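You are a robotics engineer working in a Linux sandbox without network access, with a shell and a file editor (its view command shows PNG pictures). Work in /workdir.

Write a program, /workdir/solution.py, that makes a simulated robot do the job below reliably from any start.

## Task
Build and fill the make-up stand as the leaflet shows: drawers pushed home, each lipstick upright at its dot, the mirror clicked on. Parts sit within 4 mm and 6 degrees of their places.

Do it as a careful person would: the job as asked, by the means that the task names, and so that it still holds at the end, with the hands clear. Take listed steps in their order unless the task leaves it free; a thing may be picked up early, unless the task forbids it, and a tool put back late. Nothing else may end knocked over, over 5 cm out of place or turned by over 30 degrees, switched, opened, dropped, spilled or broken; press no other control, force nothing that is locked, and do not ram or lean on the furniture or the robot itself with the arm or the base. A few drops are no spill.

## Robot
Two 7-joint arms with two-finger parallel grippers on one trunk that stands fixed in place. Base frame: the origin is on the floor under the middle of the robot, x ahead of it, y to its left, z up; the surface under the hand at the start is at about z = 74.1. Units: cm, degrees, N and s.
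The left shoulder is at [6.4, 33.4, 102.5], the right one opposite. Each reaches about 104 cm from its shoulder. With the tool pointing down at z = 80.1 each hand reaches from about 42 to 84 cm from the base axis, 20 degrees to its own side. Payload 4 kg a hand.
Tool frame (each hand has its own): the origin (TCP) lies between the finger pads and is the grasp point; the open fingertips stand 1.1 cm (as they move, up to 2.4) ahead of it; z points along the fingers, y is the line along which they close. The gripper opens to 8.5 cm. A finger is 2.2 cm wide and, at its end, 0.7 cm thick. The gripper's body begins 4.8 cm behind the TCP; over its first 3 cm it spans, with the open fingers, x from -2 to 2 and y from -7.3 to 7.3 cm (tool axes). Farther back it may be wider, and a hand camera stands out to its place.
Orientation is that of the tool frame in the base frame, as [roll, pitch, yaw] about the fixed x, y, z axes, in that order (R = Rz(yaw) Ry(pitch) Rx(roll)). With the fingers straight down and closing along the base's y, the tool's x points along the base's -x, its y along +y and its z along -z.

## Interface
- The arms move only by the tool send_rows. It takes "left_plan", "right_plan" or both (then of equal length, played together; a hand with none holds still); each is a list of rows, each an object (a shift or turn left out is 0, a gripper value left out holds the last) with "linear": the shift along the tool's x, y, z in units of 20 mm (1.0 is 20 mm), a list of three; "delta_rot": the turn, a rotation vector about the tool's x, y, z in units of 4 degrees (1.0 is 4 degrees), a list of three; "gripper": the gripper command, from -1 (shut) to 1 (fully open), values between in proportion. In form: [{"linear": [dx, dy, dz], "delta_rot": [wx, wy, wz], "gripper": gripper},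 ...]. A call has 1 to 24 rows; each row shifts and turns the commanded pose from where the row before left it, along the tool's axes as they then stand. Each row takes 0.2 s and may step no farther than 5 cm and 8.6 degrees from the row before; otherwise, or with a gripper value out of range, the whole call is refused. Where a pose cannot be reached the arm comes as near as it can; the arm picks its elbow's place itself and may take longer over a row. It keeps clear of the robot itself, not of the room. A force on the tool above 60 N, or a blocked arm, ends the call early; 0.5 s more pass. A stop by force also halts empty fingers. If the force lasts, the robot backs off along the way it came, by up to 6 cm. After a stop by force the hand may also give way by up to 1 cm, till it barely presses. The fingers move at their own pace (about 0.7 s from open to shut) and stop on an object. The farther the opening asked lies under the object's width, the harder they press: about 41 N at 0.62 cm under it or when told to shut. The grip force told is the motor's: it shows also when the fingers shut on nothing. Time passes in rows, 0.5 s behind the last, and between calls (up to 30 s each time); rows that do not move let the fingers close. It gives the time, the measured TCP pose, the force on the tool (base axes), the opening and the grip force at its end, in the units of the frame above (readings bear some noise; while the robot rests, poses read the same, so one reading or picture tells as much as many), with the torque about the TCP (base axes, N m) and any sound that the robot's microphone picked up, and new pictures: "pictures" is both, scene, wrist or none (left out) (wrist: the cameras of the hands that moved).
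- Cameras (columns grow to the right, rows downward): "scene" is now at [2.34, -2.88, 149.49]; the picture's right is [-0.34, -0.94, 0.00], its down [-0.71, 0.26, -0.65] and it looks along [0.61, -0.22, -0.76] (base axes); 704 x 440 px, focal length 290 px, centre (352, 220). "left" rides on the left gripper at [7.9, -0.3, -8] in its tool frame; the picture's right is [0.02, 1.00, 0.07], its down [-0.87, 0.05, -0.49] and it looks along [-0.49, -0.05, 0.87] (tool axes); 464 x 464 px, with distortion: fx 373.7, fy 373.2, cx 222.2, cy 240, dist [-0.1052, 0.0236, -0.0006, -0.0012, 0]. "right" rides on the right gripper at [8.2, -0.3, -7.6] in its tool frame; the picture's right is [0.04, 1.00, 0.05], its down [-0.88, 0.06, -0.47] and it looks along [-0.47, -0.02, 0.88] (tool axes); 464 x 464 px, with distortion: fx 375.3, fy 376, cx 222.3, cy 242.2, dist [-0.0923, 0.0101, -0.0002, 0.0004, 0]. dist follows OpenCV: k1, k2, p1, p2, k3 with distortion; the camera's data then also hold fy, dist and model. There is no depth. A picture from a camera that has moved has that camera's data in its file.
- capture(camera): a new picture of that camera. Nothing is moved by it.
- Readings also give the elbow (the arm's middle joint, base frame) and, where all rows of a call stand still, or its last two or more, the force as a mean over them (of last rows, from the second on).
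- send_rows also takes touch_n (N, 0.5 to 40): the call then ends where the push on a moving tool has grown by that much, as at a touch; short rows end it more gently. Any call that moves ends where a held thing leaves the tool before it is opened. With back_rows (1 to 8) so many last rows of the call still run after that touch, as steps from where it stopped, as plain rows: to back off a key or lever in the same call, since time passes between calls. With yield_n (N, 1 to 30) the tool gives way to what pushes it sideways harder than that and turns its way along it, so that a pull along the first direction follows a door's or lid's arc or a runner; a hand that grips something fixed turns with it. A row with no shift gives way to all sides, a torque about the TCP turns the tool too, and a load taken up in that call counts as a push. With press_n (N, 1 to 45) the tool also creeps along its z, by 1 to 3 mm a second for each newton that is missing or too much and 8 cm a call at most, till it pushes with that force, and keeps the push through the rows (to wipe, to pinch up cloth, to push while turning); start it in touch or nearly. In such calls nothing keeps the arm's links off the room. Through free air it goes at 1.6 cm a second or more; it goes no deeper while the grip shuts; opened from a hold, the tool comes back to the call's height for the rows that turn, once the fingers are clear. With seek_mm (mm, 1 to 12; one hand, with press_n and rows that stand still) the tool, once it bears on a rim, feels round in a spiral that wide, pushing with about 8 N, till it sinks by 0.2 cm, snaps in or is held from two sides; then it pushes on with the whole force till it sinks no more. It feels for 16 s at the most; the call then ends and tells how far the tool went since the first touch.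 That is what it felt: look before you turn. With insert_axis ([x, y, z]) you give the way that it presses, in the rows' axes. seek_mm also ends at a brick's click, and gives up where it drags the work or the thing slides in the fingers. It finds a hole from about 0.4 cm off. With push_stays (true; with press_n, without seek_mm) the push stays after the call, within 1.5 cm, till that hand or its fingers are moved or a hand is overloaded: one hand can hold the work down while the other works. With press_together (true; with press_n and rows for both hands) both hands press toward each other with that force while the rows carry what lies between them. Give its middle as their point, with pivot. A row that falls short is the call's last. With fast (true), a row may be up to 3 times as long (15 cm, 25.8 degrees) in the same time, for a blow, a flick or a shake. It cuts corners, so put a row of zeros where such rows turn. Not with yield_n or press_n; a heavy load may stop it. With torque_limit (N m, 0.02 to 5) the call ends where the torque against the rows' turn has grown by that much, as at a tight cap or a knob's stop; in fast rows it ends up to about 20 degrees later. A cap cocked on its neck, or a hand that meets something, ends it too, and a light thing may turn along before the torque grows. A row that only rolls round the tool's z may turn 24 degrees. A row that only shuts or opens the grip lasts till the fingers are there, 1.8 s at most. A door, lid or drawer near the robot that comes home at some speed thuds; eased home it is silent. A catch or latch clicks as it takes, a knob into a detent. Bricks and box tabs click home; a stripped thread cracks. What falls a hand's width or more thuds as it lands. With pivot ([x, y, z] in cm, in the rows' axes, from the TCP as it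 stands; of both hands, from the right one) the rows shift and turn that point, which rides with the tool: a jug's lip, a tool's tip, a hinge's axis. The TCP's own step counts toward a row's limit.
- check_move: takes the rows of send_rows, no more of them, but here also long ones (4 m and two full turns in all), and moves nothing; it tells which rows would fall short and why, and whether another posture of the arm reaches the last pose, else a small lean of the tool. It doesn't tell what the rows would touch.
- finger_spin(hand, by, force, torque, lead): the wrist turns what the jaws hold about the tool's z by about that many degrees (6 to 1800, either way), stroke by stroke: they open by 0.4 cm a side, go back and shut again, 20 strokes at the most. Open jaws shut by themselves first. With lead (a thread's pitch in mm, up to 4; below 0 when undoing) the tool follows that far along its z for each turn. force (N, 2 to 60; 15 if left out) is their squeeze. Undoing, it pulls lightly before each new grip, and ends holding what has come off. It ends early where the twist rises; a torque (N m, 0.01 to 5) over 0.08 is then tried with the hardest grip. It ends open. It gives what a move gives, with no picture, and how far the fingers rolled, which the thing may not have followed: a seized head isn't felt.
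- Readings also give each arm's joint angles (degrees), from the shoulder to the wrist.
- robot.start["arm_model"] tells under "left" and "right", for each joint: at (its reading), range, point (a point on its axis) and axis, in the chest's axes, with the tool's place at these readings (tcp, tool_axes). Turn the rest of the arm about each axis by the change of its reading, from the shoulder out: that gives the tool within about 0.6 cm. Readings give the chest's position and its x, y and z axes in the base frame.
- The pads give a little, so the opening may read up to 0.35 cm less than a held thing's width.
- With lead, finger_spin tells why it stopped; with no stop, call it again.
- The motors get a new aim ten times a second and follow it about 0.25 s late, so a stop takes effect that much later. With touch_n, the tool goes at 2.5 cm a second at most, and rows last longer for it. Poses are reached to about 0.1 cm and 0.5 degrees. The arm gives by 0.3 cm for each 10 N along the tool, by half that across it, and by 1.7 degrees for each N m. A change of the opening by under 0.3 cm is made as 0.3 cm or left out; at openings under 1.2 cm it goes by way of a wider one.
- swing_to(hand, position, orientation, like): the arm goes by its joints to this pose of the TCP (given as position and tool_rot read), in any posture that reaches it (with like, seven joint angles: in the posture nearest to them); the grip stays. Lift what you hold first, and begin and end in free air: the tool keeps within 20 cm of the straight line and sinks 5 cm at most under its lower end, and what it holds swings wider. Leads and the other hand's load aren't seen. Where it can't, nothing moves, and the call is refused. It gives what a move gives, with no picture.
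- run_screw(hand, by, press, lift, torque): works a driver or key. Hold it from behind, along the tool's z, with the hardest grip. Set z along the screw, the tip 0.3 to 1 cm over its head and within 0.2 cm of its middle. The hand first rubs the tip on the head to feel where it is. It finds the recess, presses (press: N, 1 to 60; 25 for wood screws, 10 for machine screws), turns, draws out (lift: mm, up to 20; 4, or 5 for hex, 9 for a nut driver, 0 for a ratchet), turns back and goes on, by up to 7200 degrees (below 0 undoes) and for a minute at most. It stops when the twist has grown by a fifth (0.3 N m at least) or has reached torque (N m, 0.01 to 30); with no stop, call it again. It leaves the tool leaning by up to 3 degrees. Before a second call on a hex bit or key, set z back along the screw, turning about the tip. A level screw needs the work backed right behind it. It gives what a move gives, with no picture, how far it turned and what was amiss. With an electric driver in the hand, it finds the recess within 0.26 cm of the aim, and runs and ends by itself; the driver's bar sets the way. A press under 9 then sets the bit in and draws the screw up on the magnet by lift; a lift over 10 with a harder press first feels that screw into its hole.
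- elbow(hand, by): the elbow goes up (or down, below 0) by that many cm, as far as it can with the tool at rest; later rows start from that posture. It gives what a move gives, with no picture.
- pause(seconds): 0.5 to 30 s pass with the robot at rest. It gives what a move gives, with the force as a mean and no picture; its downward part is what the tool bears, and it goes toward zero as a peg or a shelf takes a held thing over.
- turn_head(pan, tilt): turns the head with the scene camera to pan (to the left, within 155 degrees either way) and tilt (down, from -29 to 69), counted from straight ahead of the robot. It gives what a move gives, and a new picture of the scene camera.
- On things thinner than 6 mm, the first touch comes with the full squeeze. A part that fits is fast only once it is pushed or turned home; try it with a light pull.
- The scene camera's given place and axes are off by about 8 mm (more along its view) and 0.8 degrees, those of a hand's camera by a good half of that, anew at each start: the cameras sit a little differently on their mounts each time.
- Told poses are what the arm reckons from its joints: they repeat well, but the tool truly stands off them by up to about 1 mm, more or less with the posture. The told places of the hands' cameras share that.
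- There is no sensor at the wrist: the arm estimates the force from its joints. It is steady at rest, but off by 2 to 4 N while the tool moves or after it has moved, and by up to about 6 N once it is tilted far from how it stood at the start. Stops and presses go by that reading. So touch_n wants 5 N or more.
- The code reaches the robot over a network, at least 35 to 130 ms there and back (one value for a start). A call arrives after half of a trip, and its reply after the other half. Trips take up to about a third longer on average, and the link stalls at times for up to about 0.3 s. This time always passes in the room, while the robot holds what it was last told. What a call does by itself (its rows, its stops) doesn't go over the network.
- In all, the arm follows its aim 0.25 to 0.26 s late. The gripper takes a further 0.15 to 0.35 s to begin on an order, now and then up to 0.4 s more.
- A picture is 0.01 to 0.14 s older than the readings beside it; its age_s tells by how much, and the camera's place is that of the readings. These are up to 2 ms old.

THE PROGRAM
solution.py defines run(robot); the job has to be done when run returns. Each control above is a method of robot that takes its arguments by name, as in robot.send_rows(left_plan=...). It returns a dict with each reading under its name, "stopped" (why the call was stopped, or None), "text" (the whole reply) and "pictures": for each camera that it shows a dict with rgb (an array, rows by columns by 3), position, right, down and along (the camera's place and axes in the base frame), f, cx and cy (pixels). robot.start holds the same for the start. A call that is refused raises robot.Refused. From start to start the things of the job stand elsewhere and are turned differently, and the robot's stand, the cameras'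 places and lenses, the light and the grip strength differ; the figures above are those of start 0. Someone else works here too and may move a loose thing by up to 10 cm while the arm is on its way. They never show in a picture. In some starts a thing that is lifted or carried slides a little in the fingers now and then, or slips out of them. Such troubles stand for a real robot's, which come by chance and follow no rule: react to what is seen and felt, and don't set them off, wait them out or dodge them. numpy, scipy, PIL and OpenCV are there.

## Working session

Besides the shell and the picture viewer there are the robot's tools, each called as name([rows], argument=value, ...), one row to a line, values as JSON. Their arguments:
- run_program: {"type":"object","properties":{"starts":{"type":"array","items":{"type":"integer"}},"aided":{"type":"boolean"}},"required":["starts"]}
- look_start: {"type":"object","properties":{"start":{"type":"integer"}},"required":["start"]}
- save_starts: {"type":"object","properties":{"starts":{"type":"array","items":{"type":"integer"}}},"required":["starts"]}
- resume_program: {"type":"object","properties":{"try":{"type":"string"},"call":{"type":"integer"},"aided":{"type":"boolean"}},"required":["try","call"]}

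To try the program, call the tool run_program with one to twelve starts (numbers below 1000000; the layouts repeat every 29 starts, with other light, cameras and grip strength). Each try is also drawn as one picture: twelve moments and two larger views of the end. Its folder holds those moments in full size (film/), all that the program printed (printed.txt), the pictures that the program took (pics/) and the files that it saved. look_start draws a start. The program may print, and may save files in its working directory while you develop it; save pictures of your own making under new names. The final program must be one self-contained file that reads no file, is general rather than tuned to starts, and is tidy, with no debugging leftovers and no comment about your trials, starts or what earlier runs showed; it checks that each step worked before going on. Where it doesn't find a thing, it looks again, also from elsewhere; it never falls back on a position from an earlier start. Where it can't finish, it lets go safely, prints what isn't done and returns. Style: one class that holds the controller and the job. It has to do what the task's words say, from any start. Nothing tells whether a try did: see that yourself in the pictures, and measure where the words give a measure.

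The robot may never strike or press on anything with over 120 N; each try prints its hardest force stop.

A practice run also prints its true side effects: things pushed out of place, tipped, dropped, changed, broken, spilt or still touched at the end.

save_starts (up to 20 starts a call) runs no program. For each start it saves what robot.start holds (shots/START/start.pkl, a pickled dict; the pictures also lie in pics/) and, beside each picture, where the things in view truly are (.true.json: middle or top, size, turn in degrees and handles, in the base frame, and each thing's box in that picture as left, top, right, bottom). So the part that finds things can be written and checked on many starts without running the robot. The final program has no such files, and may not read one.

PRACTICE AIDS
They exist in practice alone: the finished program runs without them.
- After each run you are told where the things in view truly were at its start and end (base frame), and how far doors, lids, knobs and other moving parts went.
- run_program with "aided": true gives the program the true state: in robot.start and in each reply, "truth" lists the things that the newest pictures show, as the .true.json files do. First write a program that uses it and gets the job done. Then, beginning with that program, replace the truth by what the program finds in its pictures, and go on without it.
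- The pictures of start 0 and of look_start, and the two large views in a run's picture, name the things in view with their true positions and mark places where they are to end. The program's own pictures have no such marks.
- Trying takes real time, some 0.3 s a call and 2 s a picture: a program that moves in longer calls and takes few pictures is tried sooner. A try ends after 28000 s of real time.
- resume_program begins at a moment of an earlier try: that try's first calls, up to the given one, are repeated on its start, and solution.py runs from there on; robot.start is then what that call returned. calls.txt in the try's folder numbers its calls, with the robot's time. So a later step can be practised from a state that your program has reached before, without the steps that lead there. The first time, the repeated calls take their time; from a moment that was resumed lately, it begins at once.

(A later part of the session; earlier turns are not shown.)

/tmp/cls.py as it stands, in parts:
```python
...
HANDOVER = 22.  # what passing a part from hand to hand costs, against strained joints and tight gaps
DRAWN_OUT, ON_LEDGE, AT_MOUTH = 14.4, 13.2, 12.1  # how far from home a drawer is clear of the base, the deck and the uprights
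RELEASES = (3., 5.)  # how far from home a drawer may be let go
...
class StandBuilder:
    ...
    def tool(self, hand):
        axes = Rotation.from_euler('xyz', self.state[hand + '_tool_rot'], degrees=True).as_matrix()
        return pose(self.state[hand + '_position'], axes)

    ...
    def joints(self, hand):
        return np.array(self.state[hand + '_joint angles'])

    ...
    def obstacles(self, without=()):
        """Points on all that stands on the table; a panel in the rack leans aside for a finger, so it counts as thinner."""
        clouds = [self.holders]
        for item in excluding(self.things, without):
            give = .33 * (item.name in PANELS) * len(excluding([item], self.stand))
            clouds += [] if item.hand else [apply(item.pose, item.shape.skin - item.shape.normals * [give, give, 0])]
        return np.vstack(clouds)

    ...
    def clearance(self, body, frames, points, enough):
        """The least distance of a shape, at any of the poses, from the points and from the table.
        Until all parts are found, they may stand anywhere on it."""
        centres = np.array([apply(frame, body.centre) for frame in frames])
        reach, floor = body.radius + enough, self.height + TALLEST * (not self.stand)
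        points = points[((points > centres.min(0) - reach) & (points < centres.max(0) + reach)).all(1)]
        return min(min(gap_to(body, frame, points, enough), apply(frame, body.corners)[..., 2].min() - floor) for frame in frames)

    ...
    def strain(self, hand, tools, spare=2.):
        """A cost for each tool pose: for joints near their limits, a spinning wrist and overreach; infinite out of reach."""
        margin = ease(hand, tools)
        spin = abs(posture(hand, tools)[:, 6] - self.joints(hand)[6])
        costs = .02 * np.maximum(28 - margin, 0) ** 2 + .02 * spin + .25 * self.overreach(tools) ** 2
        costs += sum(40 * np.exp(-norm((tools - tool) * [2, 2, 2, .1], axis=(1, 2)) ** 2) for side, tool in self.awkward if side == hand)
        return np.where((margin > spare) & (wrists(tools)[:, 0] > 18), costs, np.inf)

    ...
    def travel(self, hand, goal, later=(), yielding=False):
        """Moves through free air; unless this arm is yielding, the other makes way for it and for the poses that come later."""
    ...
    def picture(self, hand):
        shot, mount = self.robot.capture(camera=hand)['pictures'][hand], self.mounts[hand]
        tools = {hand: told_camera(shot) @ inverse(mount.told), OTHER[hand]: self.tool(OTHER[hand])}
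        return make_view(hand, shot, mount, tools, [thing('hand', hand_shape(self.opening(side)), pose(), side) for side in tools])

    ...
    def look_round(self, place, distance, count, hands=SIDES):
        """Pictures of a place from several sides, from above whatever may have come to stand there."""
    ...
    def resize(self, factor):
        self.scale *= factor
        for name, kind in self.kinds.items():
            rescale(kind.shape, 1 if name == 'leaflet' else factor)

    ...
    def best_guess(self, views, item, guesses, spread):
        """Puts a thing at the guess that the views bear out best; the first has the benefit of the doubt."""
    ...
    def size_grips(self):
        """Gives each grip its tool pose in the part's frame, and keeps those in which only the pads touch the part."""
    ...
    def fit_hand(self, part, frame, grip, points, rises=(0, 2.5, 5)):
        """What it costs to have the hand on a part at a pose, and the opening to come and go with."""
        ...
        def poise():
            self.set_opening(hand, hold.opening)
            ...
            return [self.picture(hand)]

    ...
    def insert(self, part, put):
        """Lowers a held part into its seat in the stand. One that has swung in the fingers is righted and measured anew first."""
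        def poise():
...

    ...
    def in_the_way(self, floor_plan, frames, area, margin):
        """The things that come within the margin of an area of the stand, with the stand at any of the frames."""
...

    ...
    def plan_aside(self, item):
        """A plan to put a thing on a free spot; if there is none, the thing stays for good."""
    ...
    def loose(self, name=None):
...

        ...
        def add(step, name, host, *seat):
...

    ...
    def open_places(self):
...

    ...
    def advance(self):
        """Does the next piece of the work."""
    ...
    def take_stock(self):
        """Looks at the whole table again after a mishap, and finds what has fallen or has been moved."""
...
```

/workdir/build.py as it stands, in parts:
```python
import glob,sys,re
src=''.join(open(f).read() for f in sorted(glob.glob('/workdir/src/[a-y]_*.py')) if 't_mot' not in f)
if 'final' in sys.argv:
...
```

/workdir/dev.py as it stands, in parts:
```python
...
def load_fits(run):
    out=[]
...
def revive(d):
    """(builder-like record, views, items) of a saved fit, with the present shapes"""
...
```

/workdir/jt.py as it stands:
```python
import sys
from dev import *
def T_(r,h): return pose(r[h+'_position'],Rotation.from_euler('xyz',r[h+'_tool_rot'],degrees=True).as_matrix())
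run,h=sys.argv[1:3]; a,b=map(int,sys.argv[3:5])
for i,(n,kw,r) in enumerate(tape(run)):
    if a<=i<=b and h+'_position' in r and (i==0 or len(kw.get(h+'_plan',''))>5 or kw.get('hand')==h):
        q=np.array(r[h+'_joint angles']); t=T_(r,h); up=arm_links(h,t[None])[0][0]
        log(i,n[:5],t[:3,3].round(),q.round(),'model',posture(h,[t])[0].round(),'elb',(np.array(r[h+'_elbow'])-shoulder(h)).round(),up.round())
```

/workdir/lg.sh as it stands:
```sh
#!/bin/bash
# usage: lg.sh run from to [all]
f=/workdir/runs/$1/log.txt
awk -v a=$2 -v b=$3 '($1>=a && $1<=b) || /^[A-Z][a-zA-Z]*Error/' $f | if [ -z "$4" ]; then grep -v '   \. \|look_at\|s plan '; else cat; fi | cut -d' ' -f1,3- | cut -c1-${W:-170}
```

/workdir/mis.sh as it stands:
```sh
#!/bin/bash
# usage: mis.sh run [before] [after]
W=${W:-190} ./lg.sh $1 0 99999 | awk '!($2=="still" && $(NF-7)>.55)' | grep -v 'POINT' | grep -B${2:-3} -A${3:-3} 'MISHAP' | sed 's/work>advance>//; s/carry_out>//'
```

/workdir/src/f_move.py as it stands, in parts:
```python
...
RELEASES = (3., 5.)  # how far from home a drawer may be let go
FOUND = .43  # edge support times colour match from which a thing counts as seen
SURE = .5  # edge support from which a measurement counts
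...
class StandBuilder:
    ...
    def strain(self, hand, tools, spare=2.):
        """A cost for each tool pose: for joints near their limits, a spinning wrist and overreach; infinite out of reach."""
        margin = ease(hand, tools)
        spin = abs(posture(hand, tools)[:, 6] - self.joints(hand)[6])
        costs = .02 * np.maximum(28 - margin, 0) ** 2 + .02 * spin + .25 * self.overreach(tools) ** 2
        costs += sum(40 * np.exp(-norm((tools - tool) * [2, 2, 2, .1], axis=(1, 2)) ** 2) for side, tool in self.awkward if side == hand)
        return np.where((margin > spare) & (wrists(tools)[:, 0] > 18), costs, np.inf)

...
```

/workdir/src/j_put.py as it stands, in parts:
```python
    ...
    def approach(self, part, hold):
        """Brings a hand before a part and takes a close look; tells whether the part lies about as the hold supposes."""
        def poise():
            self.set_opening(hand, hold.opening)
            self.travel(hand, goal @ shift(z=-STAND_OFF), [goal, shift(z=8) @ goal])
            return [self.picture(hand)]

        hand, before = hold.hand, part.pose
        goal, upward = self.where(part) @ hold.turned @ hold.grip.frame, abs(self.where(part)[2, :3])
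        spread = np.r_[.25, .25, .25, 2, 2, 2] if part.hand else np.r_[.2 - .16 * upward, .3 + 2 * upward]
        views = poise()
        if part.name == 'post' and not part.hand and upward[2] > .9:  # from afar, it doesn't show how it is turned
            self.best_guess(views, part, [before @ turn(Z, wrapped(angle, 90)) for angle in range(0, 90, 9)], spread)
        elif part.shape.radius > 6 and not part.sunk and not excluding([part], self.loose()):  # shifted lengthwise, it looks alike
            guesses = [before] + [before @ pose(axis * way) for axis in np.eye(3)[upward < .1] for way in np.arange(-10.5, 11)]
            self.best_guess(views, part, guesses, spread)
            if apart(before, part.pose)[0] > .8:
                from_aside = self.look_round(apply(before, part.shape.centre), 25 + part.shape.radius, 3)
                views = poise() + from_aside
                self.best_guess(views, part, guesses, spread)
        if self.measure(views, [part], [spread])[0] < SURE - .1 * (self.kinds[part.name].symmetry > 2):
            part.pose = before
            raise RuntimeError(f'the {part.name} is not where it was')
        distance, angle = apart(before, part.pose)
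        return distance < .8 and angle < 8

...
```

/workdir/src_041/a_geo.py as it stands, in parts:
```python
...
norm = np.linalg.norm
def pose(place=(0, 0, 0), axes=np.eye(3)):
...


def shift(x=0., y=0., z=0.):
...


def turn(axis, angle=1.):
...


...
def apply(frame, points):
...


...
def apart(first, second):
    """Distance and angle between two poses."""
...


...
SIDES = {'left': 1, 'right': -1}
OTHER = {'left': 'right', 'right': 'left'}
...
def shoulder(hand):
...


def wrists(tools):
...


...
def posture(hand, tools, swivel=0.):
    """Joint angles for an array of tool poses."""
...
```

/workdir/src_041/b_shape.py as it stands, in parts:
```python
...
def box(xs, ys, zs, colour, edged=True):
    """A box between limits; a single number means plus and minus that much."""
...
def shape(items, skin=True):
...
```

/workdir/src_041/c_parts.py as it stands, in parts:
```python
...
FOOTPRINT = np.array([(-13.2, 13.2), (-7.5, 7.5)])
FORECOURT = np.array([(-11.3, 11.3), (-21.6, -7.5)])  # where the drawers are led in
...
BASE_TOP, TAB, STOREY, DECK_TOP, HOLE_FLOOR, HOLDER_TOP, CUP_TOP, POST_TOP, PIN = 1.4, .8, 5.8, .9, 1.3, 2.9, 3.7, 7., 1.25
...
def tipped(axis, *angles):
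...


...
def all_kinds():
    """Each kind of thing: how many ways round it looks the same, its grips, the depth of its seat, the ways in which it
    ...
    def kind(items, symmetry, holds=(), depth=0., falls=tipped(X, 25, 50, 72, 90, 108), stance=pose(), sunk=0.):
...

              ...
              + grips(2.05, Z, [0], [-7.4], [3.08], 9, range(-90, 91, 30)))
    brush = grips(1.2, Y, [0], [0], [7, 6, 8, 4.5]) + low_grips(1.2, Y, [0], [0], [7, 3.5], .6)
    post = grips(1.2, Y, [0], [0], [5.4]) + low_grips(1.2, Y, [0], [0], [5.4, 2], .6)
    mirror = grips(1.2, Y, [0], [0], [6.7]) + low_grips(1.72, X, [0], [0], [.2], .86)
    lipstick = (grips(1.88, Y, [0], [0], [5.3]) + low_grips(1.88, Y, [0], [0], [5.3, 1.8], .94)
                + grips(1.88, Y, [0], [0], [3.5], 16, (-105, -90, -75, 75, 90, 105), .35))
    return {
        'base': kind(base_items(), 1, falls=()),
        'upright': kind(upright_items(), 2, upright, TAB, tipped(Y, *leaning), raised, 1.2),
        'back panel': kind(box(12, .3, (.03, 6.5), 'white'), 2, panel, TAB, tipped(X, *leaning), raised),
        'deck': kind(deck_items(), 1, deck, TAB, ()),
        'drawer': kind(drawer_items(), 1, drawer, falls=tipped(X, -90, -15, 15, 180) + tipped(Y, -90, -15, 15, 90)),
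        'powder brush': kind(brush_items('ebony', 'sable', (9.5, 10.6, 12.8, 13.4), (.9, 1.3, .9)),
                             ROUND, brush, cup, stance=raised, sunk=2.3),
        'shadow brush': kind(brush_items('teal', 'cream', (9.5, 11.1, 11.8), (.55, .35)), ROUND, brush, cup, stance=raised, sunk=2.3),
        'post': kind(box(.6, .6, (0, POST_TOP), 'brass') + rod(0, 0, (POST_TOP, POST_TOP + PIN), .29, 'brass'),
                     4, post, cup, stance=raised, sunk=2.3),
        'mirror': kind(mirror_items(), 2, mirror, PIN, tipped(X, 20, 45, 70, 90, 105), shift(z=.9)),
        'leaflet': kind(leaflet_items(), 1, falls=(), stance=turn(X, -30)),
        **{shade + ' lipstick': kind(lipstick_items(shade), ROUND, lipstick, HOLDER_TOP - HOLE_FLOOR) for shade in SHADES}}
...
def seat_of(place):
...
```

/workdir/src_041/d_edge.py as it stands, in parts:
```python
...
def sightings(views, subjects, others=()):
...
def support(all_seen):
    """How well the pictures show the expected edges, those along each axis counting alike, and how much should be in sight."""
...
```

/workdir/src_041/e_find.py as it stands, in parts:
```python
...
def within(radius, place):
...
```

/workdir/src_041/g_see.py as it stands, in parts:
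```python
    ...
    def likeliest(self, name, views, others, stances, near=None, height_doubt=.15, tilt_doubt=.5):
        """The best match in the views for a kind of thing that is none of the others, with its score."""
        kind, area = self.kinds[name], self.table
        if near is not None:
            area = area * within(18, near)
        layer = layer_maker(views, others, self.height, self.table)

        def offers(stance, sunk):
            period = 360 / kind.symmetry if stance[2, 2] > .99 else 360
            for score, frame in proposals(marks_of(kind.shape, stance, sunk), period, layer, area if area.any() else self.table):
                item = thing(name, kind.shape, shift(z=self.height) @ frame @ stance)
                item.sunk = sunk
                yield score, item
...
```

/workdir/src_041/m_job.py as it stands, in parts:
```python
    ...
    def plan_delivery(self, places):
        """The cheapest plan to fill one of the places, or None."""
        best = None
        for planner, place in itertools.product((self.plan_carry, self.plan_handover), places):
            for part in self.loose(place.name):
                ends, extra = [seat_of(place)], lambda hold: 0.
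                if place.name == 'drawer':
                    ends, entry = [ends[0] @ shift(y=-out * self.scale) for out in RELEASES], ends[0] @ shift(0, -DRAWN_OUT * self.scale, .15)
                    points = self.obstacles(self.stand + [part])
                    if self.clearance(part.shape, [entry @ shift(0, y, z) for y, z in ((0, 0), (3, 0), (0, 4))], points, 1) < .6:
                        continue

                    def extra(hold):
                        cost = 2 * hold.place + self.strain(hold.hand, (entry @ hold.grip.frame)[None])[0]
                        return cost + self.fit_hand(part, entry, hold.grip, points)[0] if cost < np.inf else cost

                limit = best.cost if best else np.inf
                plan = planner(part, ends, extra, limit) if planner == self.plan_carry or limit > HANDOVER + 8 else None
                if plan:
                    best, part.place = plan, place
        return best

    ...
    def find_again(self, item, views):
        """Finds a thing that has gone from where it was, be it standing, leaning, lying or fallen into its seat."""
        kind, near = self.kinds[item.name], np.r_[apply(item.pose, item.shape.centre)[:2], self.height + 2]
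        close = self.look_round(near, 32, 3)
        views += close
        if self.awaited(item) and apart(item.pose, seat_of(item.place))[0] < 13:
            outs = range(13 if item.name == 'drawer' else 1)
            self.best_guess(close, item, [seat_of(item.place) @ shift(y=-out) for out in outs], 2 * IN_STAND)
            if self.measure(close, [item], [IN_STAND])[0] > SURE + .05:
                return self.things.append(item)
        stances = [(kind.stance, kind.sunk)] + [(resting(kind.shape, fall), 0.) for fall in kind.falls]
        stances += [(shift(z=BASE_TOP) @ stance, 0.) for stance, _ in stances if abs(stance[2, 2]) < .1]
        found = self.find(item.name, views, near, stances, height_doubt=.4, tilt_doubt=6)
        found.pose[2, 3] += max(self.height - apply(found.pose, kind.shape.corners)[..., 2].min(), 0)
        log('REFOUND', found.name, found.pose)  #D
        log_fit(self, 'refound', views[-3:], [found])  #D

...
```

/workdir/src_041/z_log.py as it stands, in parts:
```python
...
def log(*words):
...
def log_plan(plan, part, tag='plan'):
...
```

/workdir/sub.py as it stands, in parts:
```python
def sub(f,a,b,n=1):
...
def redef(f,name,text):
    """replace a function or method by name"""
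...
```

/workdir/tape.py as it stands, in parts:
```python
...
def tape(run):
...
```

```bash
cd /workdir && cat > /tmp/e2.py <<'EOF'
import sys; sys.path.insert(0,'/workdir')
from sub import *
sub('m','''        stances += [(shift(z=BASE_TOP) @ stance, 0.) for stance, _ in stances if abs(stance[2, 2]) < .1]
''','''        flat = [stance for stance, _ in stances if abs(stance[2, :2]).max() > .99]
        stances += [(shift(z=z) @ stance, 0.) for stance in flat for z in LEDGES]
''')
sub('f','''FOUND = .43''','''LEDGES = (1.4, 3., 5.4, 7.7, 9.8)  # the heights of the things on which a part may come to lie
FOUND = .43''')
sub('g','area = area * within(18, near)','area = area * (.2 * within(9, near) + .8 * within(18, near))')
sub('c',"""2, upright, TAB, tipped(Y, *leaning), raised, 1.2),""","""2, upright, TAB, tipped(Y, *leaning) + [turn(X, 28) @ turn(Y, 90)], raised, 1.2),""")
sub('c',"""        'back panel': kind(box(12, .3, (.03, 6.5), 'white'), 2, panel, TAB, tipped(X, *leaning), raised),
""","""        'back panel': kind(box(12, .3, (.03, 6.5), 'white'), 2, panel, TAB,
                           tipped(X, *leaning) + [turn(Y, 20) @ turn(X, 90)], raised),
""")
# blocked seat
sub('m','''                ends, extra = [seat_of(place)], lambda hold: 0.
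                if place.name == 'drawer':
                    ends, entry = [ends[0] @ shift(y=-out * self.scale) for out in RELEASES], ends[0] @ shift(0, -DRAWN_OUT * self.scale, .15)
                    points = self.obstacles(self.stand + [part])
''','''                ends, points, extra = [seat_of(place)], self.obstacles(self.stand + [part]), lambda hold: 0.
                if self.clearance(part.shape, [shift(z=rise) @ ends[0] for rise in (0, 2, 4)], points, 1) < .3:
                    continue
                if place.name == 'drawer':
                    ends, entry = [ends[0] @ shift(y=-out * self.scale) for out in RELEASES], ends[0] @ shift(0, -DRAWN_OUT * self.scale, .15)
''')
EOF
python /tmp/e2.py && python build.py && ./mis.sh 041_start47 6 12 | cut -c1-200 | head -120
```

```text
2382 lines
79 stand 861 stay 684.66 best 90.61 48.11 [71.33 5.53 73.91 0 0 116.9] [62.33 -0.47 73.91 0 0 -168.1]
79 DRAG left 0 16 16
83 measure upright 0.57 [0.01 0.04 -0.03 -0.06 -0.38 0.01]
93 measure upright 0.74 [0 -0.09 0.11 0.14 0.13 -0.43] base 0.87 [0.05 0.02 -0.02 -0.01 -0.03 -0.53] [-0.01 -0.02 0.09 0.02 -0.02 -0.01]
95 CHOSEN upright left [0 0 5.2] 10 5.97 1.50 left [0 0 5.2] 10 0.42 3.20 meet None cost 6.39
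100 measure upright 0.87 [-0.09 -0.14 -0.01 0.08 0.19 1.42]
112 MISHAP stopped in row 5 (left hand): the held thing left the tool insert>poise>travel>cross>move>play
148 measure base 0.78 [0.02 0.05 0.04 0.15 -0.06 0.02] [0.05 0.02 0.01 -0.05 0.03 0.03] [0.03 -0.04 -0.05 0.02 0.04 0.04] [0.02 0.03 0.04 -0.01 0 0]
158 measure upright 0.21 [0.05 -0.08 0 0.53 0.27 -1.24] [0.02 -0.02 -0.01 0.03 0.04 0] [0 -0.01 -0.01 0.02 0 0]
158 likeliest upright 0.63 28 [62.8 5.59 75.47]
158 REFOUND upright [62.8 5.59 75.47 -62 88.4 120.5]
158 CHOSEN upright left [0 0 5.2] 0 0.24 3.20 left [0 0 5.2] 0 0.59 3.20 meet None cost 0.83
163 measure upright 0.73 [0.01 -0.01 0.01 0.02 0.2 0.12]
181 measure upright 0.75 [0.01 0.06 -0.01 0.15 -0.14 0.15] base 0.79 [0.01 -0.08 -0.02 0.04 -0.03 0.02] [0.06 0.03 -0.03 -0.01 0.12 0.02]
187 short upright 0.59
190 measure upright 0.76 [0.03 0.85 0.35 11.34 -0.2 -0.29] base 0.82 [-0.39 0.24 0.01 0.03 -0.02 -0.5] [0.07 0.04 -0.02 -0.04 0.11 0.03]
190 SWUNG upright [0.03 0.85 0.35 11.34 -0.2 -0.29] 1.00
196 measure upright 0.78 [-0.04 0.01 0.05 0.23 0.36 0.04] base 0.83 [0.03 0.02 -0.01 0.04 -0.03 -0.01] [0.1 0.01 -0.05 -0.08 0.13 0.05]
199 short upright 0.82
202 measure upright 0.78 [0 0.02 -0.03 0.13 -0.06 0.06] base 0.78 [0.12 0.21 0.04 0.05 0.01 -0.76] [0.09 0.03 -0.06 -0.1 0.13 0.07]
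205 short upright 0.77
208 measure upright 0.75 [-0.02 0.03 0.01 0.45 0.15 0.12] base 0.80 [-0.03 0.02 -0.03 0.02 -0.01 -0.03] [0.09 0.02 -0.05 -0.09 0.12 0.05]
214 short upright 0.71
215 MISHAP the upright does not go in insert
250 measure base 0.81 [-0.02 -0.01 0.01 0.02 0.01 -0.07] [0 0 -0.04 -0.01 0.04 -0.02] [0.02 0.04 -0.03 -0.06 0.04 -0.01] [0.01 0 -0.03 0 0.05 -0.02]
250 still upright 0.45 350.59 [0.27 -0.33 -0.02 3.83 2.17 1.56]
257 measure upright 0.39 [0.11 -0.14 -0.05 0.95 -0.03 1.34] [-0.02 0 -0.01 0 -0.03 -0.02]
263 likeliest upright 0.71 4 [55.57 6.73 75.41]
263 REFOUND upright [55.57 6.73 75.41 -78.2 78.6 -82.9]
274 measure upright 0.75 [0.03 -0.01 0.04 0.47 -0.14 -0.12] base 0.83 [0.04 -0.12 -0.03 0 0 0.02] [0.07 -0.07 -0.14 0.08 0.05 0.1]
278 short upright 0.76
281 measure upright 0.60 [-0.03 -0.02 -0.01 0.31 0.15 0.11] base 0.82 [-0.08 0.06 -0.01 0.01 0.01 0.09] [0.07 -0.07 -0.14 0.09 0.06 0.09]
284 short upright 0.77
287 measure upright 0.74 [0.01 0.11 0 0.22 -0.08 -0.09] base 0.82 [0.02 0.29 -0.01 0.02 0.02 -0.63] [0.06 -0.07 -0.13 0.08 0.05 0.09]
293 short upright 0.76
296 measure upright 0.74 [-0.01 0.05 -0.03 0.25 -0.05 0.11] base 0.82 [-0.24 0.38 -0.02 0.01 -0.03 -0.36] [0.06 -0.07 -0.14 0.11 0.08 0.05]
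302 short upright 0.74
305 measure upright 0.72 [-0.01 0.05 0.08 0.53 0.17 0] base 0.80 [-0.05 0.4 0.01 -0.01 -0.01 -0.15] [0.07 -0.08 -0.14 0.1 0.08 0.04]
311 short upright 0.79
312 MISHAP the upright does not go in insert
347 measure base 0.82 [-0.02 0.03 -0.04 0 0.05 -0.1] [0.04 0.04 0.02 -0.03 0.01 0.02] [0 0.03 -0.05 -0.03 0.05 0] [0.02 -0.01 -0.01 -0.02 0.02 0.01]
347 still upright 0.55 453.07 [0.14 -0.48 0.86 3.16 1.15 -1.91]
354 measure upright 0.51 [0.21 -0.4 0.88 3.18 1.24 -0.52] [-0.03 -0.02 -0.06 0.07 -0.05 0.01]
365 measure upright 0.79 [0.05 -0.01 -0.02 0.35 -0.4 -0.15] base 0.80 [0.01 -0.12 -0.04 0.01 -0.01 0.01] [0.06 -0.09 -0.16 0.09 0.04 0.07]
371 short upright 0.02
373 measure upright 0.79 [0 0.18 -0.06 2.01 -0.19 0.2] base 0.81 [0.13 0.13 -0.02 -0.03 -0.02 -0.6] [0.06 -0.09 -0.14 0.14 0.02 0.1]
377 measure upright 0.76 [-0.03 -0.01 0.03 -0.29 0.64 0] base 0.85 [-0.02 0.03 0.03 0.04 0.04 0.03] [0.05 -0.07 -0.14 0.12 0.05 0.06]
377 PLACED upright [0 0.02 -0.02 0.03 0.16 -0.8]
377 CHOSEN upright right [0 -4.2 3.7] 105 10.34 8.00 left [0 2 5.2] -30 3.67 3.20 meet [68.36 1.3 94.58 89.4 -9.9 -81.4] cost 38.49
385 measure upright 0.64 [-0.01 0.01 0 0.07 0.07 0.24]
399 measure upright 0.78 [-0.24 -0.04 0.01 0.38 0.72 2.14] [0 0.04 -0.02 -0.04 -0.03 0]
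403 measure upright 0.91 [-0.03 -0.07 -0.03 0.15 0.21 -0.08]
--
808 measure shadow brush 0.81 [0.05 0.02 -0.18 0.13 -0.95 0] deck 0.77 [-0.02 0.01 0.02 -0.05 0.1 -0.1] [0 -0.01 0.03 -0.01 0 -0.03]
813 short shadow brush -0.01
817 measure shadow brush 0.82 [-0.04 -0.03 0.14 -0.18 0.23 0] deck 0.78 [0 -0.01 -0.03 -0.02 0.03 -0.01] [0.03 0 0.03 -0.03 0 0.01]
817 PLACED shadow brush [0.01 -0.01 0.1 -0.19 -0.28 0]
817 CHOSEN powder brush left [0 0 6] -40 6.43 2.60 left [0 0 6] -40 4.51 3.60 meet None cost 10.93
827 measure powder brush 0.22 [0 0.1 0 -0.01 0 0]
827 MISHAP the powder brush is not where it was approach
860 measure deck 0.81 [0.01 -0.03 0.06 0.05 0.06 0.03] [-0.02 -0.03 0.07 0.01 -0.06 -0.03] [0.01 0.03 0.04 -0.12 0.01 -0.03] [-0.02 -0.03 0.07 0.01 -0.06 -0.03]
860 CHOSEN powder brush left [0 0 7] -50 6.32 2.60 left [0 0 7] -50 5.24 3.60 meet None cost 11.56
866 measure powder brush 0.50 [0.06 0.11 0 -0.01 0.02 0]
878 measure powder brush 0.97 [-0.12 0 0.11 0.03 0.19 0] deck 0.80 [0.02 -0.05 0.07 0.08 0.08 0.05] [0.01 0.03 0.02 -0.06 -0.02 -0.11]
882 short powder brush 0.09
891 measure powder brush 0.78 [0.02 -0.02 0.14 0.27 0.26 0] deck 0.80 [-0.04 -0.01 0.02 0.01 0.09 -0.03] [-0.02 0.01 0.02 -0.08 -0.02 -0.06]
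891 PLACED powder brush [-0.01 0.05 0.04 -0.21 -0.15 0]
891 CHOSEN powder brush left [0 0 7] 50 7.15 2.60 left [0 0 7] 50 13.90 3.60 meet None cost 21.05
900 measure powder brush 0.68 [-0.2 0.23 0.01 -0.14 -0.03 0]
918 measure powder brush 0.78 [-0.37 -0.05 0.1 0 -0.23 0] deck 0.64 [-0.04 0.13 -0.05 -0.09 -0.07 0.09] [0.02 0 0.01 0.05 0.02 -0.02]
922 short powder brush 0.09
926 measure powder brush 0.87 [0.03 0.03 0.13 -0.04 0.02 0] deck 0.73 [0.12 -0.04 -0.02 -0.02 -0.09 -0.04] [0.02 -0.07 -0.06 0.1 -0.04 0.01]
```

```bash
cd /workdir && cat > /tmp/e3.py <<'EOF'
import sys; sys.path.insert(0,'/workdir')
from sub import *
redef('m','plan_delivery','''
    def plan_delivery(self, places, parts):
        """The cheapest plan to fill one of the places with one of the parts, or None."""
        best = None
        for planner, place, part in itertools.product((self.plan_carry, self.plan_handover), places, parts):
            limit = best.cost if best else np.inf
            if part.name != place.name or planner == self.plan_handover and limit < HANDOVER + 8:
                continue
            seat, points = seat_of(place), self.obstacles(self.stand + [part])
            ends, way_in, extra = [seat], [shift(z=rise) @ seat for rise in (.1, 2, 4)], lambda hold: 0.
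            if place.name == 'drawer':
                ends = [seat @ shift(y=-out * self.scale) for out in RELEASES]
                way_in = [seat @ shift(0, y - DRAWN_OUT * self.scale, z) for y, z in ((0, .15), (3, .15), (12, .15), (0, 4))]

                def extra(hold):
                    cost = 2 * hold.place + self.strain(hold.hand, (way_in[0] @ hold.grip.frame)[None])[0]
                    return cost + self.fit_hand(part, way_in[0], hold.grip, points)[0] if cost < np.inf else cost

            plan = self.clearance(part.shape, way_in, points, 1) > .5 and planner(part, ends, extra, limit)
            if plan:
                best, part.place = plan, place
        return best
''')
redef('m','plan_step','''
    def plan_step(self):
        """A plan to fill one of the places that come next in the leaflet, or else to make room for that.
        What has fallen on the stand goes first."""
        step = min(place.step for place in self.open_places())
        places = [place for place in self.open_places() if place.step == step]
        floor_plan = [(item, points) for item, points in self.floor_plan() if item]
        strays = self.in_the_way(floor_plan, [self.base.pose], FOOTPRINT, .1)
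        plan = self.plan_delivery(places, strays) or self.plan_delivery(places, self.loose())
        if plan:
            log_plan(plan, plan.part, 'CHOSEN')  #D
            return plan
        wanted = KDTree(np.vstack([points for item, points in floor_plan if item.name == places[0].name]))
        in_front = self.in_the_way(floor_plan, [self.base.pose] * (places[0].name == 'drawer'), FORECOURT, 1.)
        neighbours = [item for item, points in floor_plan if 0 < wanted.query(points)[0].min() < 4]
        blockers = list(filter(self.movable, strays + in_front)) or list(filter(self.movable, neighbours))
        blockers = blockers or [item for item in self.loose(places[0].name) if not item.stays]
        if not blockers:
            raise RuntimeError(f'no hand can bring the {places[0].name} to its place')
        return self.plan_aside(min(blockers, key=lambda item: item.shape.radius))
''')
EOF
python /tmp/e3.py && python build.py && cat > /tmp/t2.py <<'EOF'
import sys; sys.path.insert(0,'/workdir')
from dev import *
import collections
S=collections.defaultdict(list)
for run in sorted(glob.glob('runs/04[01]_*')):
    L=open(run+'/log.txt').read().split('\n'); calls=set()
    want=False
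    for l in L:
        if ' CHOSEN ' in l or ' ASIDE ' in l: want=True
        elif ' measure ' in l and want: calls.add(int(l.split()[0])); want=False
    for d in load_fits(run[5:]):
        if d['call'] in calls and not d['things'][d['items'][0]][2]:
            p,V,it=revive(d); s,a=support(sightings(V,it[:1],p.things)); S[it[0].name.split()[-1] if 'lip' in it[0].name else it[0].name].append((round(a),round(s,2),run[-2:],d['call']))
for k,v in S.items(): v.sort(); print(k,len(v),[(int(a),float(s)) for a,s,_,_ in v[:22]])
EOF
python /tmp/t2.py
```

```text
2384 lines
upright 52 [(59, 0.81), (60, 0.82), (60, 0.88), (63, 0.77), (63, 0.81), (63, 0.88), (65, 0.76), (65, 0.8), (66, 0.77), (67, 0.85), (72, 0.87), (74, 0.73), (74, 0.75), (75, 0.79), (76, 0.73), (77, 0.68), (79, 0.83), (80, 0.83), (85, 0.83), (89, 0.8), (90, 0.81), (90, 0.86)]
drawer 36 [(125, 0.81), (161, 0.72), (164, 0.82), (166, 0.76), (171, 0.77), (175, 0.76), (179, 0.76), (182, 0.8), (188, 0.93), (189, 0.8), (189, 0.83), (200, 0.9), (208, 0.89), (210, 0.89), (224, 0.75), (226, 0.79), (227, 0.75), (234, 0.78), (235, 0.75), (242, 0.83), (243, 0.84), (243, 0.9)]
lipstick 95 [(37, 0.71), (38, 0.77), (39, 0.77), (40, 0.68), (40, 0.68), (40, 0.68), (40, 0.7), (41, 0.58), (41, 0.64), (51, 0.62), (51, 0.7), (52, 0.63), (52, 0.66), (52, 0.68), (52, 0.73), (53, 0.56), (53, 0.57), (53, 0.57), (53, 0.63), (53, 0.63), (53, 0.69), (53, 0.71)]
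back panel 17 [(104, 0.84), (115, 0.93), (117, 0.97), (119, 0.9), (125, 0.93), (125, 0.96), (126, 0.9), (131, 0.77), (140, 0.75), (141, 0.98), (142, 0.8), (144, 0.93), (152, 0.89), (153, 0.75), (156, 0.72), (171, 0.86), (206, 0.84)]
deck 21 [(430, 0.71), (485, 0.75), (511, 0.8), (514, 0.78), (527, 0.69), (540, 0.72), (543, 0.76), (548, 0.73), (553, 0.71), (589, 0.81), (605, 0.75), (613, 0.72), (613, 0.72), (614, 0.77), (643, 0.73), (647, 0.73), (672, 0.67), (1766, 0.75), (1831, 0.79), (2081, 0.75), (2084, 0.75)]
shadow brush 30 [(14, 0.61), (17, 0.64), (24, 0.53), (24, 0.76), (26, 0.58), (26, 0.63), (26, 0.66), (27, 0.58), (27, 0.79), (27, 0.83), (28, 0.66), (28, 0.7), (28, 0.73), (29, 0.57), (29, 0.62), (29, 0.73), (30, 0.61), (30, 0.62), (32, 0.64), (33, 0.55), (34, 0.81), (35, 0.82)]
powder brush 32 [(4, 0.29), (5, 0.22), (5, 0.48), (11, 0.58), (12, 0.53), (13, 0.5), (13, 0.67), (16, 0.51), (28, 0.5), (47, 0.68), (47, 0.76), (47, 0.88), (47, 0.88), (48, 0.6), (48, 0.74), (48, 0.77), (48, 0.78), (48, 0.79), (48, 0.81), (48, 0.82), (48, 0.82), (48, 0.83)]
post 18 [(23, 0.86), (24, 0.61), (25, 0.74), (26, 0.72), (26, 0.85), (28, 0.82), (30, 0.77), (31, 0.58), (32, 0.87), (35, 0.78), (35, 0.84), (38, 0.82), (38, 0.91), (39, 0.79), (44, 0.56), (45, 0.68), (46, 0.68), (49, 0.5)]
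mirror 14 [(65, 0.75), (67, 0.66), (68, 0.66), (69, 0.66), (71, 0.6), (75, 0.66), (88, 0.57), (88, 0.69), (89, 0.69), (89, 0.71), (90, 0.68), (91, 0.68), (92, 0.75), (92, 0.81)]
```

```bash
cd /workdir && cat > /tmp/e4.py <<'EOF'
import sys; sys.path.insert(0,'/workdir')
from sub import *
sub('j','''            return [self.picture(hand)]

        hand, before = hold.hand, part.pose
''','''            return [self.picture(hand)]

        def from_all_sides():
            from_aside = self.look_round(apply(before, part.shape.centre), 25 + part.shape.radius, 3)
            return poise() + from_aside

        hand, before = hold.hand, part.pose
''')
sub('j','''                from_aside = self.look_round(apply(before, part.shape.centre), 25 + part.shape.radius, 3)
                views = poise() + from_aside
                self.best_guess(views, part, guesses, spread)
''','''                views = from_all_sides()
                self.best_guess(views, part, guesses, spread)
        elif part.sunk and support(sightings(views, [part], self.things))[1] < 15:  # a brush's head may hide its handle
            views = from_all_sides()
''')
EOF
python /tmp/e4.py && python build.py && grep -h -B3 "no free way" runs/04[01]_*/log.txt | grep -v "   \. " | cut -c1-260; cat > /tmp/t3.py <<'EOF'
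import sys; sys.path.insert(0,'/workdir')
from dev import *
for g in ([36.37,-29.15,86.28,-179.8,-40.4,-0.1],[36.1,-36.31,86.29,179.3,40,164.5],[36.5,-30.24,87.02,180,49.9,180]):
    T=pose(g[:3],Rotation.from_euler('xyz',g[3:],degrees=True).as_matrix()); print(wrists(T),norm(wrists(T)-shoulder('right')),posture('left',[T]).round())
# all recorded poses: least wrist distance to the other shoulder
out=[]
for run in sorted(glob.glob('runs/04[01]_*')+glob.glob('runs/039_*')):
    best=(99,)
    for i,(n,kw,r) in enumerate(tape(run[5:])):
        for h in SIDES:
            if h+'_position' in r:
                T=pose(r[h+'_position'],Rotation.from_euler('xyz',r[h+'_tool_rot'],degrees=True).as_matrix()); best=min(best,(round(float(norm(wrists(T)-shoulder(OTHER[h]))),1),h,i,wrists(T).round().tolist()))
    print(run[5:],best)
EOF
python /tmp/t3.py
```

```text
2389 lines
120 302s travel fault left 8.79 ease 10.78 [80 68 0 95 132 75 -166] 1 37 over 0.00 [47.45 -36.54 85.08 -149.6 -85.6 -64.7] [44 44 108 180 0 0]
121 302s TANGLED left [76.4 72.5 6.2 80.2 134 62.1 -162.9] [44 44 108 180 0 0]
144 325s travel fault left 30 [47.45 -36.54 85.08 -149.6 -85.6 -64.7] [44 44 108 180 0 0]
144 325s MISHAP there is no free way for the left arm work>advance>drag>park>travel>cross>plan_travel
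--
367 765s TANGLED left [169.3 -36.2 126.4 92 15.7 62.6 19.4] [40.14 -3.45 80.8 179.6 -13.1 3.5]
451 798s travel fault left 30 [45.27 6.42 95.38 168 -9.2 -61.8] [40.14 -3.45 80.8 179.6 -13.1 3.5]
451 798s MISHAP there is no free way for the left arm work>advance>carry_out>slide_in>travel>cross>plan_travel
--
769 1327s TANGLED left [10.9 23.1 30.7 123.3 -76.4 70 -114.1] [36.37 -29.15 86.28 -179.8 -40.4 -0.1]
787 1342s travel fault left 30 [47.52 16.75 98.31 -126.7 12.5 -169.5] [36.37 -29.15 86.28 -179.8 -40.4 -0.1]
787 1342s MISHAP there is no free way for the left arm work>advance>approach>poise>travel>cross>plan_travel
--
857 1440s TANGLED left [-0.4 40.2 4.4 85.9 -54.7 88 18.7] [36.1 -36.31 86.29 179.3 40 164.5]
876 1455s travel fault left 30 [50.44 10.7 99.86 123.9 19.9 -5] [36.1 -36.31 86.29 179.3 40 164.5]
876 1455s MISHAP there is no free way for the left arm work>advance>approach>poise>travel>cross>plan_travel
--
575 1078s TANGLED left [34.3 15 -35 98.4 38.6 45.4 75.9] [36.5 -30.24 87.02 180 49.9 180]
603 1088s travel fault left 30 [38.29 -10.05 106.62 -152.5 21.9 -158.7] [36.5 -30.24 87.02 180 49.9 180]
603 1088s MISHAP there is no free way for the left arm work>advance>approach>poise>travel>cross>plan_travel
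--
639 1122s TANGLED left [39.1 6.3 -21.9 111.9 45.6 36.3 -7] [36.69 -30.12 87.06 179.9 -49.7 0.1]
653 1128s travel fault left 30 [40.61 -2.37 106.22 -142.8 -18.6 -91.2] [36.69 -30.12 87.06 179.9 -49.7 0.1]
653 1128s MISHAP there is no free way for the left arm work>advance>approach>poise>travel>cross>plan_travel
[ 16.31 -29.22 109.85] 13.213242285793868 [[  81.   58.    0.   61.   46.   63. -103.]]
[ 16.83 -31.36 110.  ] 13.273520001336724 [[80. 61.  0. 54. 45. 56. 92.]]
[ 12.83 -30.24 106.96] 8.605820682255063 [[84. 61.  0. 60. 56. 66. 69.]]
039_start30 (17.3, 'left', 711, [18.0, -22.0, 96.0])
039_start33 (23.2, 'right', 792, [18.0, 15.0, 111.0])
039_start34 (22.7, 'left', 834, [28.0, -28.0, 106.0])
039_start38 (22.8, 'left', 167, [24.0, -18.0, 103.0])
039_start50 (30.1, 'left', 656, [31.0, -18.0, 110.0])
039_start51 (34.4, 'left', 149, [32.0, -21.0, 121.0])
039_start60 (26.4, 'right', 586, [21.0, 11.0, 100.0])
039_start68 (33.0, 'left', 588, [19.0, -11.0, 123.0])
040_start36 (24.2, 'right', 887, [23.0, 26.0, 118.0])
040_start37 (25.0, 'left', 615, [23.0, -16.0, 109.0])
040_start40 (27.2, 'right', 883, [24.0, 21.0, 118.0])
040_start41 (21.7, 'left', 510, [21.0, -19.0, 108.0])
040_start63 (28.0, 'left', 596, [29.0, -20.0, 110.0])
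040_start79 (32.6, 'right', 190, [18.0, 4.0, 110.0])
040_start80 (30.1, 'left', 435, [25.0, -11.0, 109.0])
040_start89 (26.5, 'right', 386, [31.0, 25.0, 107.0])
041_start42 (30.1, 'left', 806, [20.0, -7.0, 96.0])
041_start43 (27.4, 'left', 273, [23.0, -21.0, 120.0])
041_start45 (21.2, 'left', 442, [25.0, -28.0, 112.0])
041_start46 (21.4, 'left', 698, [19.0, -16.0, 103.0])
041_start47 (25.6, 'right', 157, [22.0, 14.0, 109.0])
041_start48 (12.2, 'left', 649, [16.0, -27.0, 106.0])
041_start49 (14.9, 'left', 600, [18.0, -26.0, 107.0])
041_start55 (25.1, 'right', 161, [21.0, 13.0, 102.0])
```

```bash
cd /workdir && cat > /tmp/e5.py <<'EOF'
import sys; sys.path.insert(0,'/workdir')
from sub import *
sub('f','''for joints near their limits, a spinning wrist and overreach; infinite out of reach."""''','''for joints near their limits, a spinning wrist, overreach and a wrist that comes near
        the other shoulder; infinite out of reach."""''')
sub('f','''        costs += sum(40 *''','''        costs += 3 * np.maximum(23 - norm(wrists(tools) - shoulder(OTHER[hand]), axis=1), 0)
        costs += sum(40 *''')
EOF
python /tmp/e5.py && python build.py && cat > /tmp/t4.py <<'EOF'
import sys; sys.path.insert(0,'/workdir')
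from dev import *
for run in sorted(glob.glob('runs/04[01]_*')+glob.glob('runs/039_*')):
    T=tape(run[5:])
    for h in SIDES:
        q=[(i,r[h+'_joint angles']) for i,(n,kw,r) in enumerate(T) if h+'_joint angles' in r]
        bad=[i for i,j in q if abs(j[0])>110 or abs(j[2])>110]
        neg=[i for i,j in q if j[1]<-8]
        if bad or neg: print(run[5:],h,'bad',bad[:1],bad[-1:],len(bad),'neg',neg[:1],neg[-1:],len(neg))
EOF
python /tmp/t4.py
```

```text
2391 lines
040_start89 right bad [] [] 0 neg [496] [496] 1
041_start42 left bad [313] [491] 55 neg [311] [484] 55
041_start49 left bad [] [] 0 neg [417] [511] 2
```

```bash
cd /workdir && python jt.py 041_start42 left 296 320 | cut -c1-200; python jt.py 041_start42 left 476 496 | cut -c1-200; W=180 ./lg.sh 041_start42 303 320 all | cut -c1-180
```

```text
0 0s 299 send_ [45 5 81] [60 54 26 76 -2 73 -136] model [47 53 0 75 17 75 -151] elb [18 -29 24] [23 -24 26]
0 0s 300 send_ [45 5 81] [60 54 26 78 0 70 -133] model [47 52 0 77 19 72 -149] elb [18 -29 25] [23 -24 26]
0 0s 305 send_ [51 6 81] [54 58 26 67 0 75 -129] model [42 57 0 66 20 77 -143] elb [22 -29 22] [26 -24 23]
0 0s 307 send_ [51 3 87] [55 56 26 57 0 86 -129] model [44 55 0 57 19 88 -141] elb [21 -29 23] [25 -24 24]
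0 0s 310 send_ [50 7 112] [73 31 35 69 24 85 -120] model [53 29 0 69 41 92 -132] elb [7 -21 36] [12 -16 37]
0 0s 311 send_ [46 35 117] [71 -16 49 100 32 69 -44] model [-175 8 -180 99 12 62 -25] elb [-3 11 41] [-6 0 42]
0 0s 312 send_ [44 44 108] [109 -31 93 89 31 90 -15] model [-16 12 0 87 0 81 16] elb [8 20 36] [8 2 41]
0 0s 313 elbow [44 44 108] [126 -14 135 88 10 82 8] model [-16 12 0 87 0 81 16] elb [7 7 41] [8 2 41]
0 0s 319 send_ [43 34 106] [128 -19 147 94 -20 83 -62] model [-24 17 0 93 -29 87 -56] elb [10 9 40] [11 5 40]
0 0s 320 send_ [45 30 93] [126 -36 148 109 -31 62 -86] model [-29 32 0 108 -46 71 -73] elb [16 19 34] [20 11 36]
0 0s 490 send_ [46 28 110] [119 13 116 106 -1 55 -5] model [-159 2 180 105 21 58 -29] elb [-4 -10 41] [-1 1 42]
0 0s 491 send_ [40 -4 108] [123 34 87 99 -8 48 -46] model [69 14 0 98 44 60 -92] elb [-12 -21 34] [4 -10 41]
0 0s 492 elbow [40 -4 108] [104 17 47 98 28 52 -78] model [69 14 0 97 44 60 -92] elb [-2 -13 40] [4 -10 41]
0 0s 493 send_ [40 -3 81] [68 39 20 105 -1 29 -56] model [55 38 0 104 25 31 -79] elb [10 -25 32] [15 -21 33]
303    . r 3 [62.17 -10.43 90.56] err [0.04 -0.03 0.1] 0.31 F [1.2 -0.4 2.9] open 8.53  
304 measure drawer 0.86 [0.01 0 0.05 0.09 0.16 0.01] deck 0.67 [0 0.06 0.01 0 0.03 -0.03] [-0.02 0.02 0 -0.04 -0.03 0.05]
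305    . l 14 [51.27 5.76 81.1] err [0.16 -0.03 -0.02] 0.39 F [0.2 2 4.1] open 0.40 {'touch_n': 10} 
305 slid [0.01 -4.84 0.07 -0.46 0.09 -0.11]
306    . l 2 [51.27 5.77 80.98] err [0.16 -0.02 -0.14] 0.39 F [0.7 1.6 2.4] open 1.08  
307    . l 7 [51.32 2.55 87.31] err [0.12 -0.09 -0.06] 0.37 F [-1.2 2.4 1.4] open 1.08  
307 POINT 7
308    . r 2 [62.16 -10.44 90.58] err [0.03 -0.04 0.12] 0.31 F [1.4 -0.4 3] open 0.00  
308 travel fault left 3.71 ease -3.71 [-176 8 180 99 11 62 -24] 15 24 over 0.00 [51.2 2.64 87.37 179.3 -26.8 93] [44 44 108 180 0 0]
310    . l 9 [50.29 7.1 112.32] err [0.08 -0.18 -0.09] 0.38 F [-0.1 2.2 2.2] open 1.08  
311    . l 9 [46.12 35.18 116.61] err [0.05 -0.17 -0.05] 0.27 F [-2 0.2 2.7] open 1.08  
312    . l 8 [44.06 43.82 108.04] err [0.06 -0.18 0.04] 0.32 F [-0.4 2.6 2] open 1.08  
312 ELBOW left [109 -31 93 89 31 90 -15] [-16 12 0 87 0 81 16]
315    . r 9 [49.96 0.25 88.44] err [0.08 -0.02 0.1] 0.14 F [1 0.3 1] open 0.00  
316    . r 8 [45.89 8.55 84.45] err [-0.02 -0.06 0.07] 0.19 F [0.8 -0.5 0.2] open 0.00  
317 look_at left 32.92
319    . l 13 [43.22 33.54 105.88] err [0.01 -0.14 -0.02] 0.14 F [-2.6 1.7 0.1] open 1.08  
320    . l 11 [45.05 30.2 93.2] err [0.08 -0.1 -0.01] 0.38 F [-1.2 2.1 -1.1] open 1.08  
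```

```bash
cd /workdir && cat > /tmp/e6.py <<'EOF'
import sys; sys.path.insert(0,'/workdir')
from sub import *
redef('f','park','''
    def park(self, hand):
        """Takes an arm out of the way, and unwinds its shoulder if that has turned round."""
        if apart(self.tool(hand), self.parks[hand])[0] > 2:
            self.travel(hand, self.parks[hand], yielding=True)
        if abs(self.joints(hand)[0]) > 100:
            log('UNWIND', hand, self.joints(hand))  #D
            with contextlib.suppress(self.robot.Refused):
                self.state = self.robot.swing_to(hand=hand, position=self.state[hand + '_position'],
                                                 orientation=self.state[hand + '_tool_rot'],
                                                 like=posture(hand, [self.tool(hand)])[0].tolist())
                self.aims[hand] = self.tool(hand)
            log('UNWOUND', hand, self.joints(hand), self.tool(hand), self.state['text'][:300])  #D
''')
EOF
python /tmp/e6.py && cat extra.py | head -30; cat > extra.py <<'EOF'


def one_step(self):
    self.advance()
    self.advance()


def stock(self):
    s = self.scale; self.kinds = all_kinds(); self.scale = 1.; self.resize(s); self.pushes = []; self.size_grips()
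    for t in self.things + self.lost: t.shape = self.kinds[t.name].shape
    self.take_stock()
    self.advance()
    self.advance()


StandBuilder.one_step, StandBuilder.stock = one_step, stock
EOF
python build.py one_step && echo /workdir/runs/041_start42/state_307.pkl > resume.txt
```

```text
def _t(self):
    self.state = self.robot.start; self.aims = {h: self.tool(h) for h in SIDES}
    shots = []
    def shot(tag, h='right'):
        im = self.robot.capture(camera=h)['pictures'][h]['rgb'][:, :, ::-1].copy(); im = cv2.resize(im, (300, 300)); cv2.putText(im, str(tag), (5, 20), 0, .6, (0, 0, 255), 2); shots.append(im)
        log(tag, self.tool(h), np.array(self.state[h + '_wrist_force']), np.array(self.state[h + '_torque']), self.opening(h))
        ims = shots + [0 * im] * (-len(shots) % 6)
        cv2.imwrite('/workdir/v/exp.jpg', np.vstack([np.hstack(ims[i:i + 6]) for i in range(0, len(ims), 6)])); cv2.imwrite('exp.jpg', np.vstack([np.hstack(ims[i:i + 6]) for i in range(0, len(ims), 6)]))
    exec(open('/workdir/exp.txt').read(), {**globals(), 'self': self, 'shot': shot})
StandBuilder.t = _t
2415 lines
```

resume_program(try="041_start42", call=307)

```text
start 42: the program ran to its end; ended at 664 s after 79 calls; force stops 0; side effects: none; picture: runs/042_start42/film.png
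truly, at the start (base frame, cm): make-up stand base middle [70.0, -14.4, 74.9], turned -31.0 degrees; upright panel middle [78.5, 27.6, 78.2], turned 86.0 degrees; upright panel middle [78.2, 23.6, 78.2], turned 86.0 degrees; upright panel middle [77.9, 19.7, 78.2], turned 86.0 degrees; white back panel middle [78.7, 31.6, 77.8], turned -4.0 degrees; pink drawer middle [70.5, 7.3, 76.9], turned 179.0 degrees; pink drawer middle [87.3, 7.9, 76.9], turned 171.0 degrees; top deck middle [70.4, -54.2, 76.0], turned 2.0 degrees; ruby lipstick middle [64.2, -28.9, 77.8], turned 3.0 degrees; rose lipstick middle [43.9, -44.8, 77.8], turned 18.0 degrees; coral lipstick middle [67.9, -32.3, 77.8], turned 80.0 degrees; plum lipstick middle [62.7, -22.8, 77.8], turned -175.0 degrees; cocoa lipstick middle [57.2, -40.0, 77.8], turned 135.0 degrees; onyx lipstick middle [72.7, -28.7, 77.8], turned -123.0 degrees; black powder brush middle [53.1, -28.0, 81.2], turned 151.0 degrees; teal shadow brush middle [52.7, -32.4, 80.4], turned -104.0 degrees
truly, at the end (base frame, cm): make-up stand base middle [61.8, 3.5, 74.9], turned -87.0 degrees; upright panel middle [62.5, -8.1, 78.5], turned 94.0 degrees; upright panel middle [61.3, 15.2, 78.5], turned -88.0 degrees; pink drawer middle [58.4, -2.6, 78.3], turned -87.0 degrees; pink drawer middle [60.8, 9.4, 78.3], turned -87.0 degrees; top deck middle [62.3, 3.6, 83.2], turned -87.0 degrees; ruby lipstick middle [64.2, -28.9, 77.8], turned 3.0 degrees; rose lipstick middle [43.9, -44.8, 77.8], turned 18.0 degrees; coral lipstick middle [67.9, -32.3, 77.8], turned 80.0 degrees; plum lipstick middle [62.7, -22.8, 77.8], turned -175.0 degrees; onyx lipstick middle [72.7, -28.7, 77.8], turned -123.0 degrees; black powder brush middle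 [53.1, -28.0, 81.2], turned 151.0 degrees; teal shadow brush middle [52.7, -32.4, 80.4], turned -104.0 degrees; teal shadow brush middle [51.7, -41.3, 80.4], turned 85.0 degrees; black powder brush middle [52.2, -36.9, 81.2], turned -88.0 degrees; gold mirror stem middle [51.1, -47.7, 78.6], turned 170.0 degrees
calls 386 real 133
```

```bash
cd /workdir && grep -A6 -E "UNWIND|TANGLED" runs/042_start42/log.txt | cut -c1-250 | head -30; python build.py stock && echo /workdir/runs/041_start43/state_179.pkl > resume.txt
```

```text
313 8s UNWIND left [126.7 -14 135.5 88.2 10.1 81.7 8.2]
314 13s UNWOUND left [-15 11.4 1.1 87.1 0 81.3 16.2] [44.06 43.83 108.1 -179.7 -0.1 -0.1] time_s: 551.8
left_position: [44.06, 43.83, 108.1]
left_tool_rot: [-179.7, -0.1, -0.1]
left_wrist_force: [-1.5, 1.7, 2.2]
left_torque: [-0.3, -0.13, 0.11]
left_opening: 1.08
2415 lines
```

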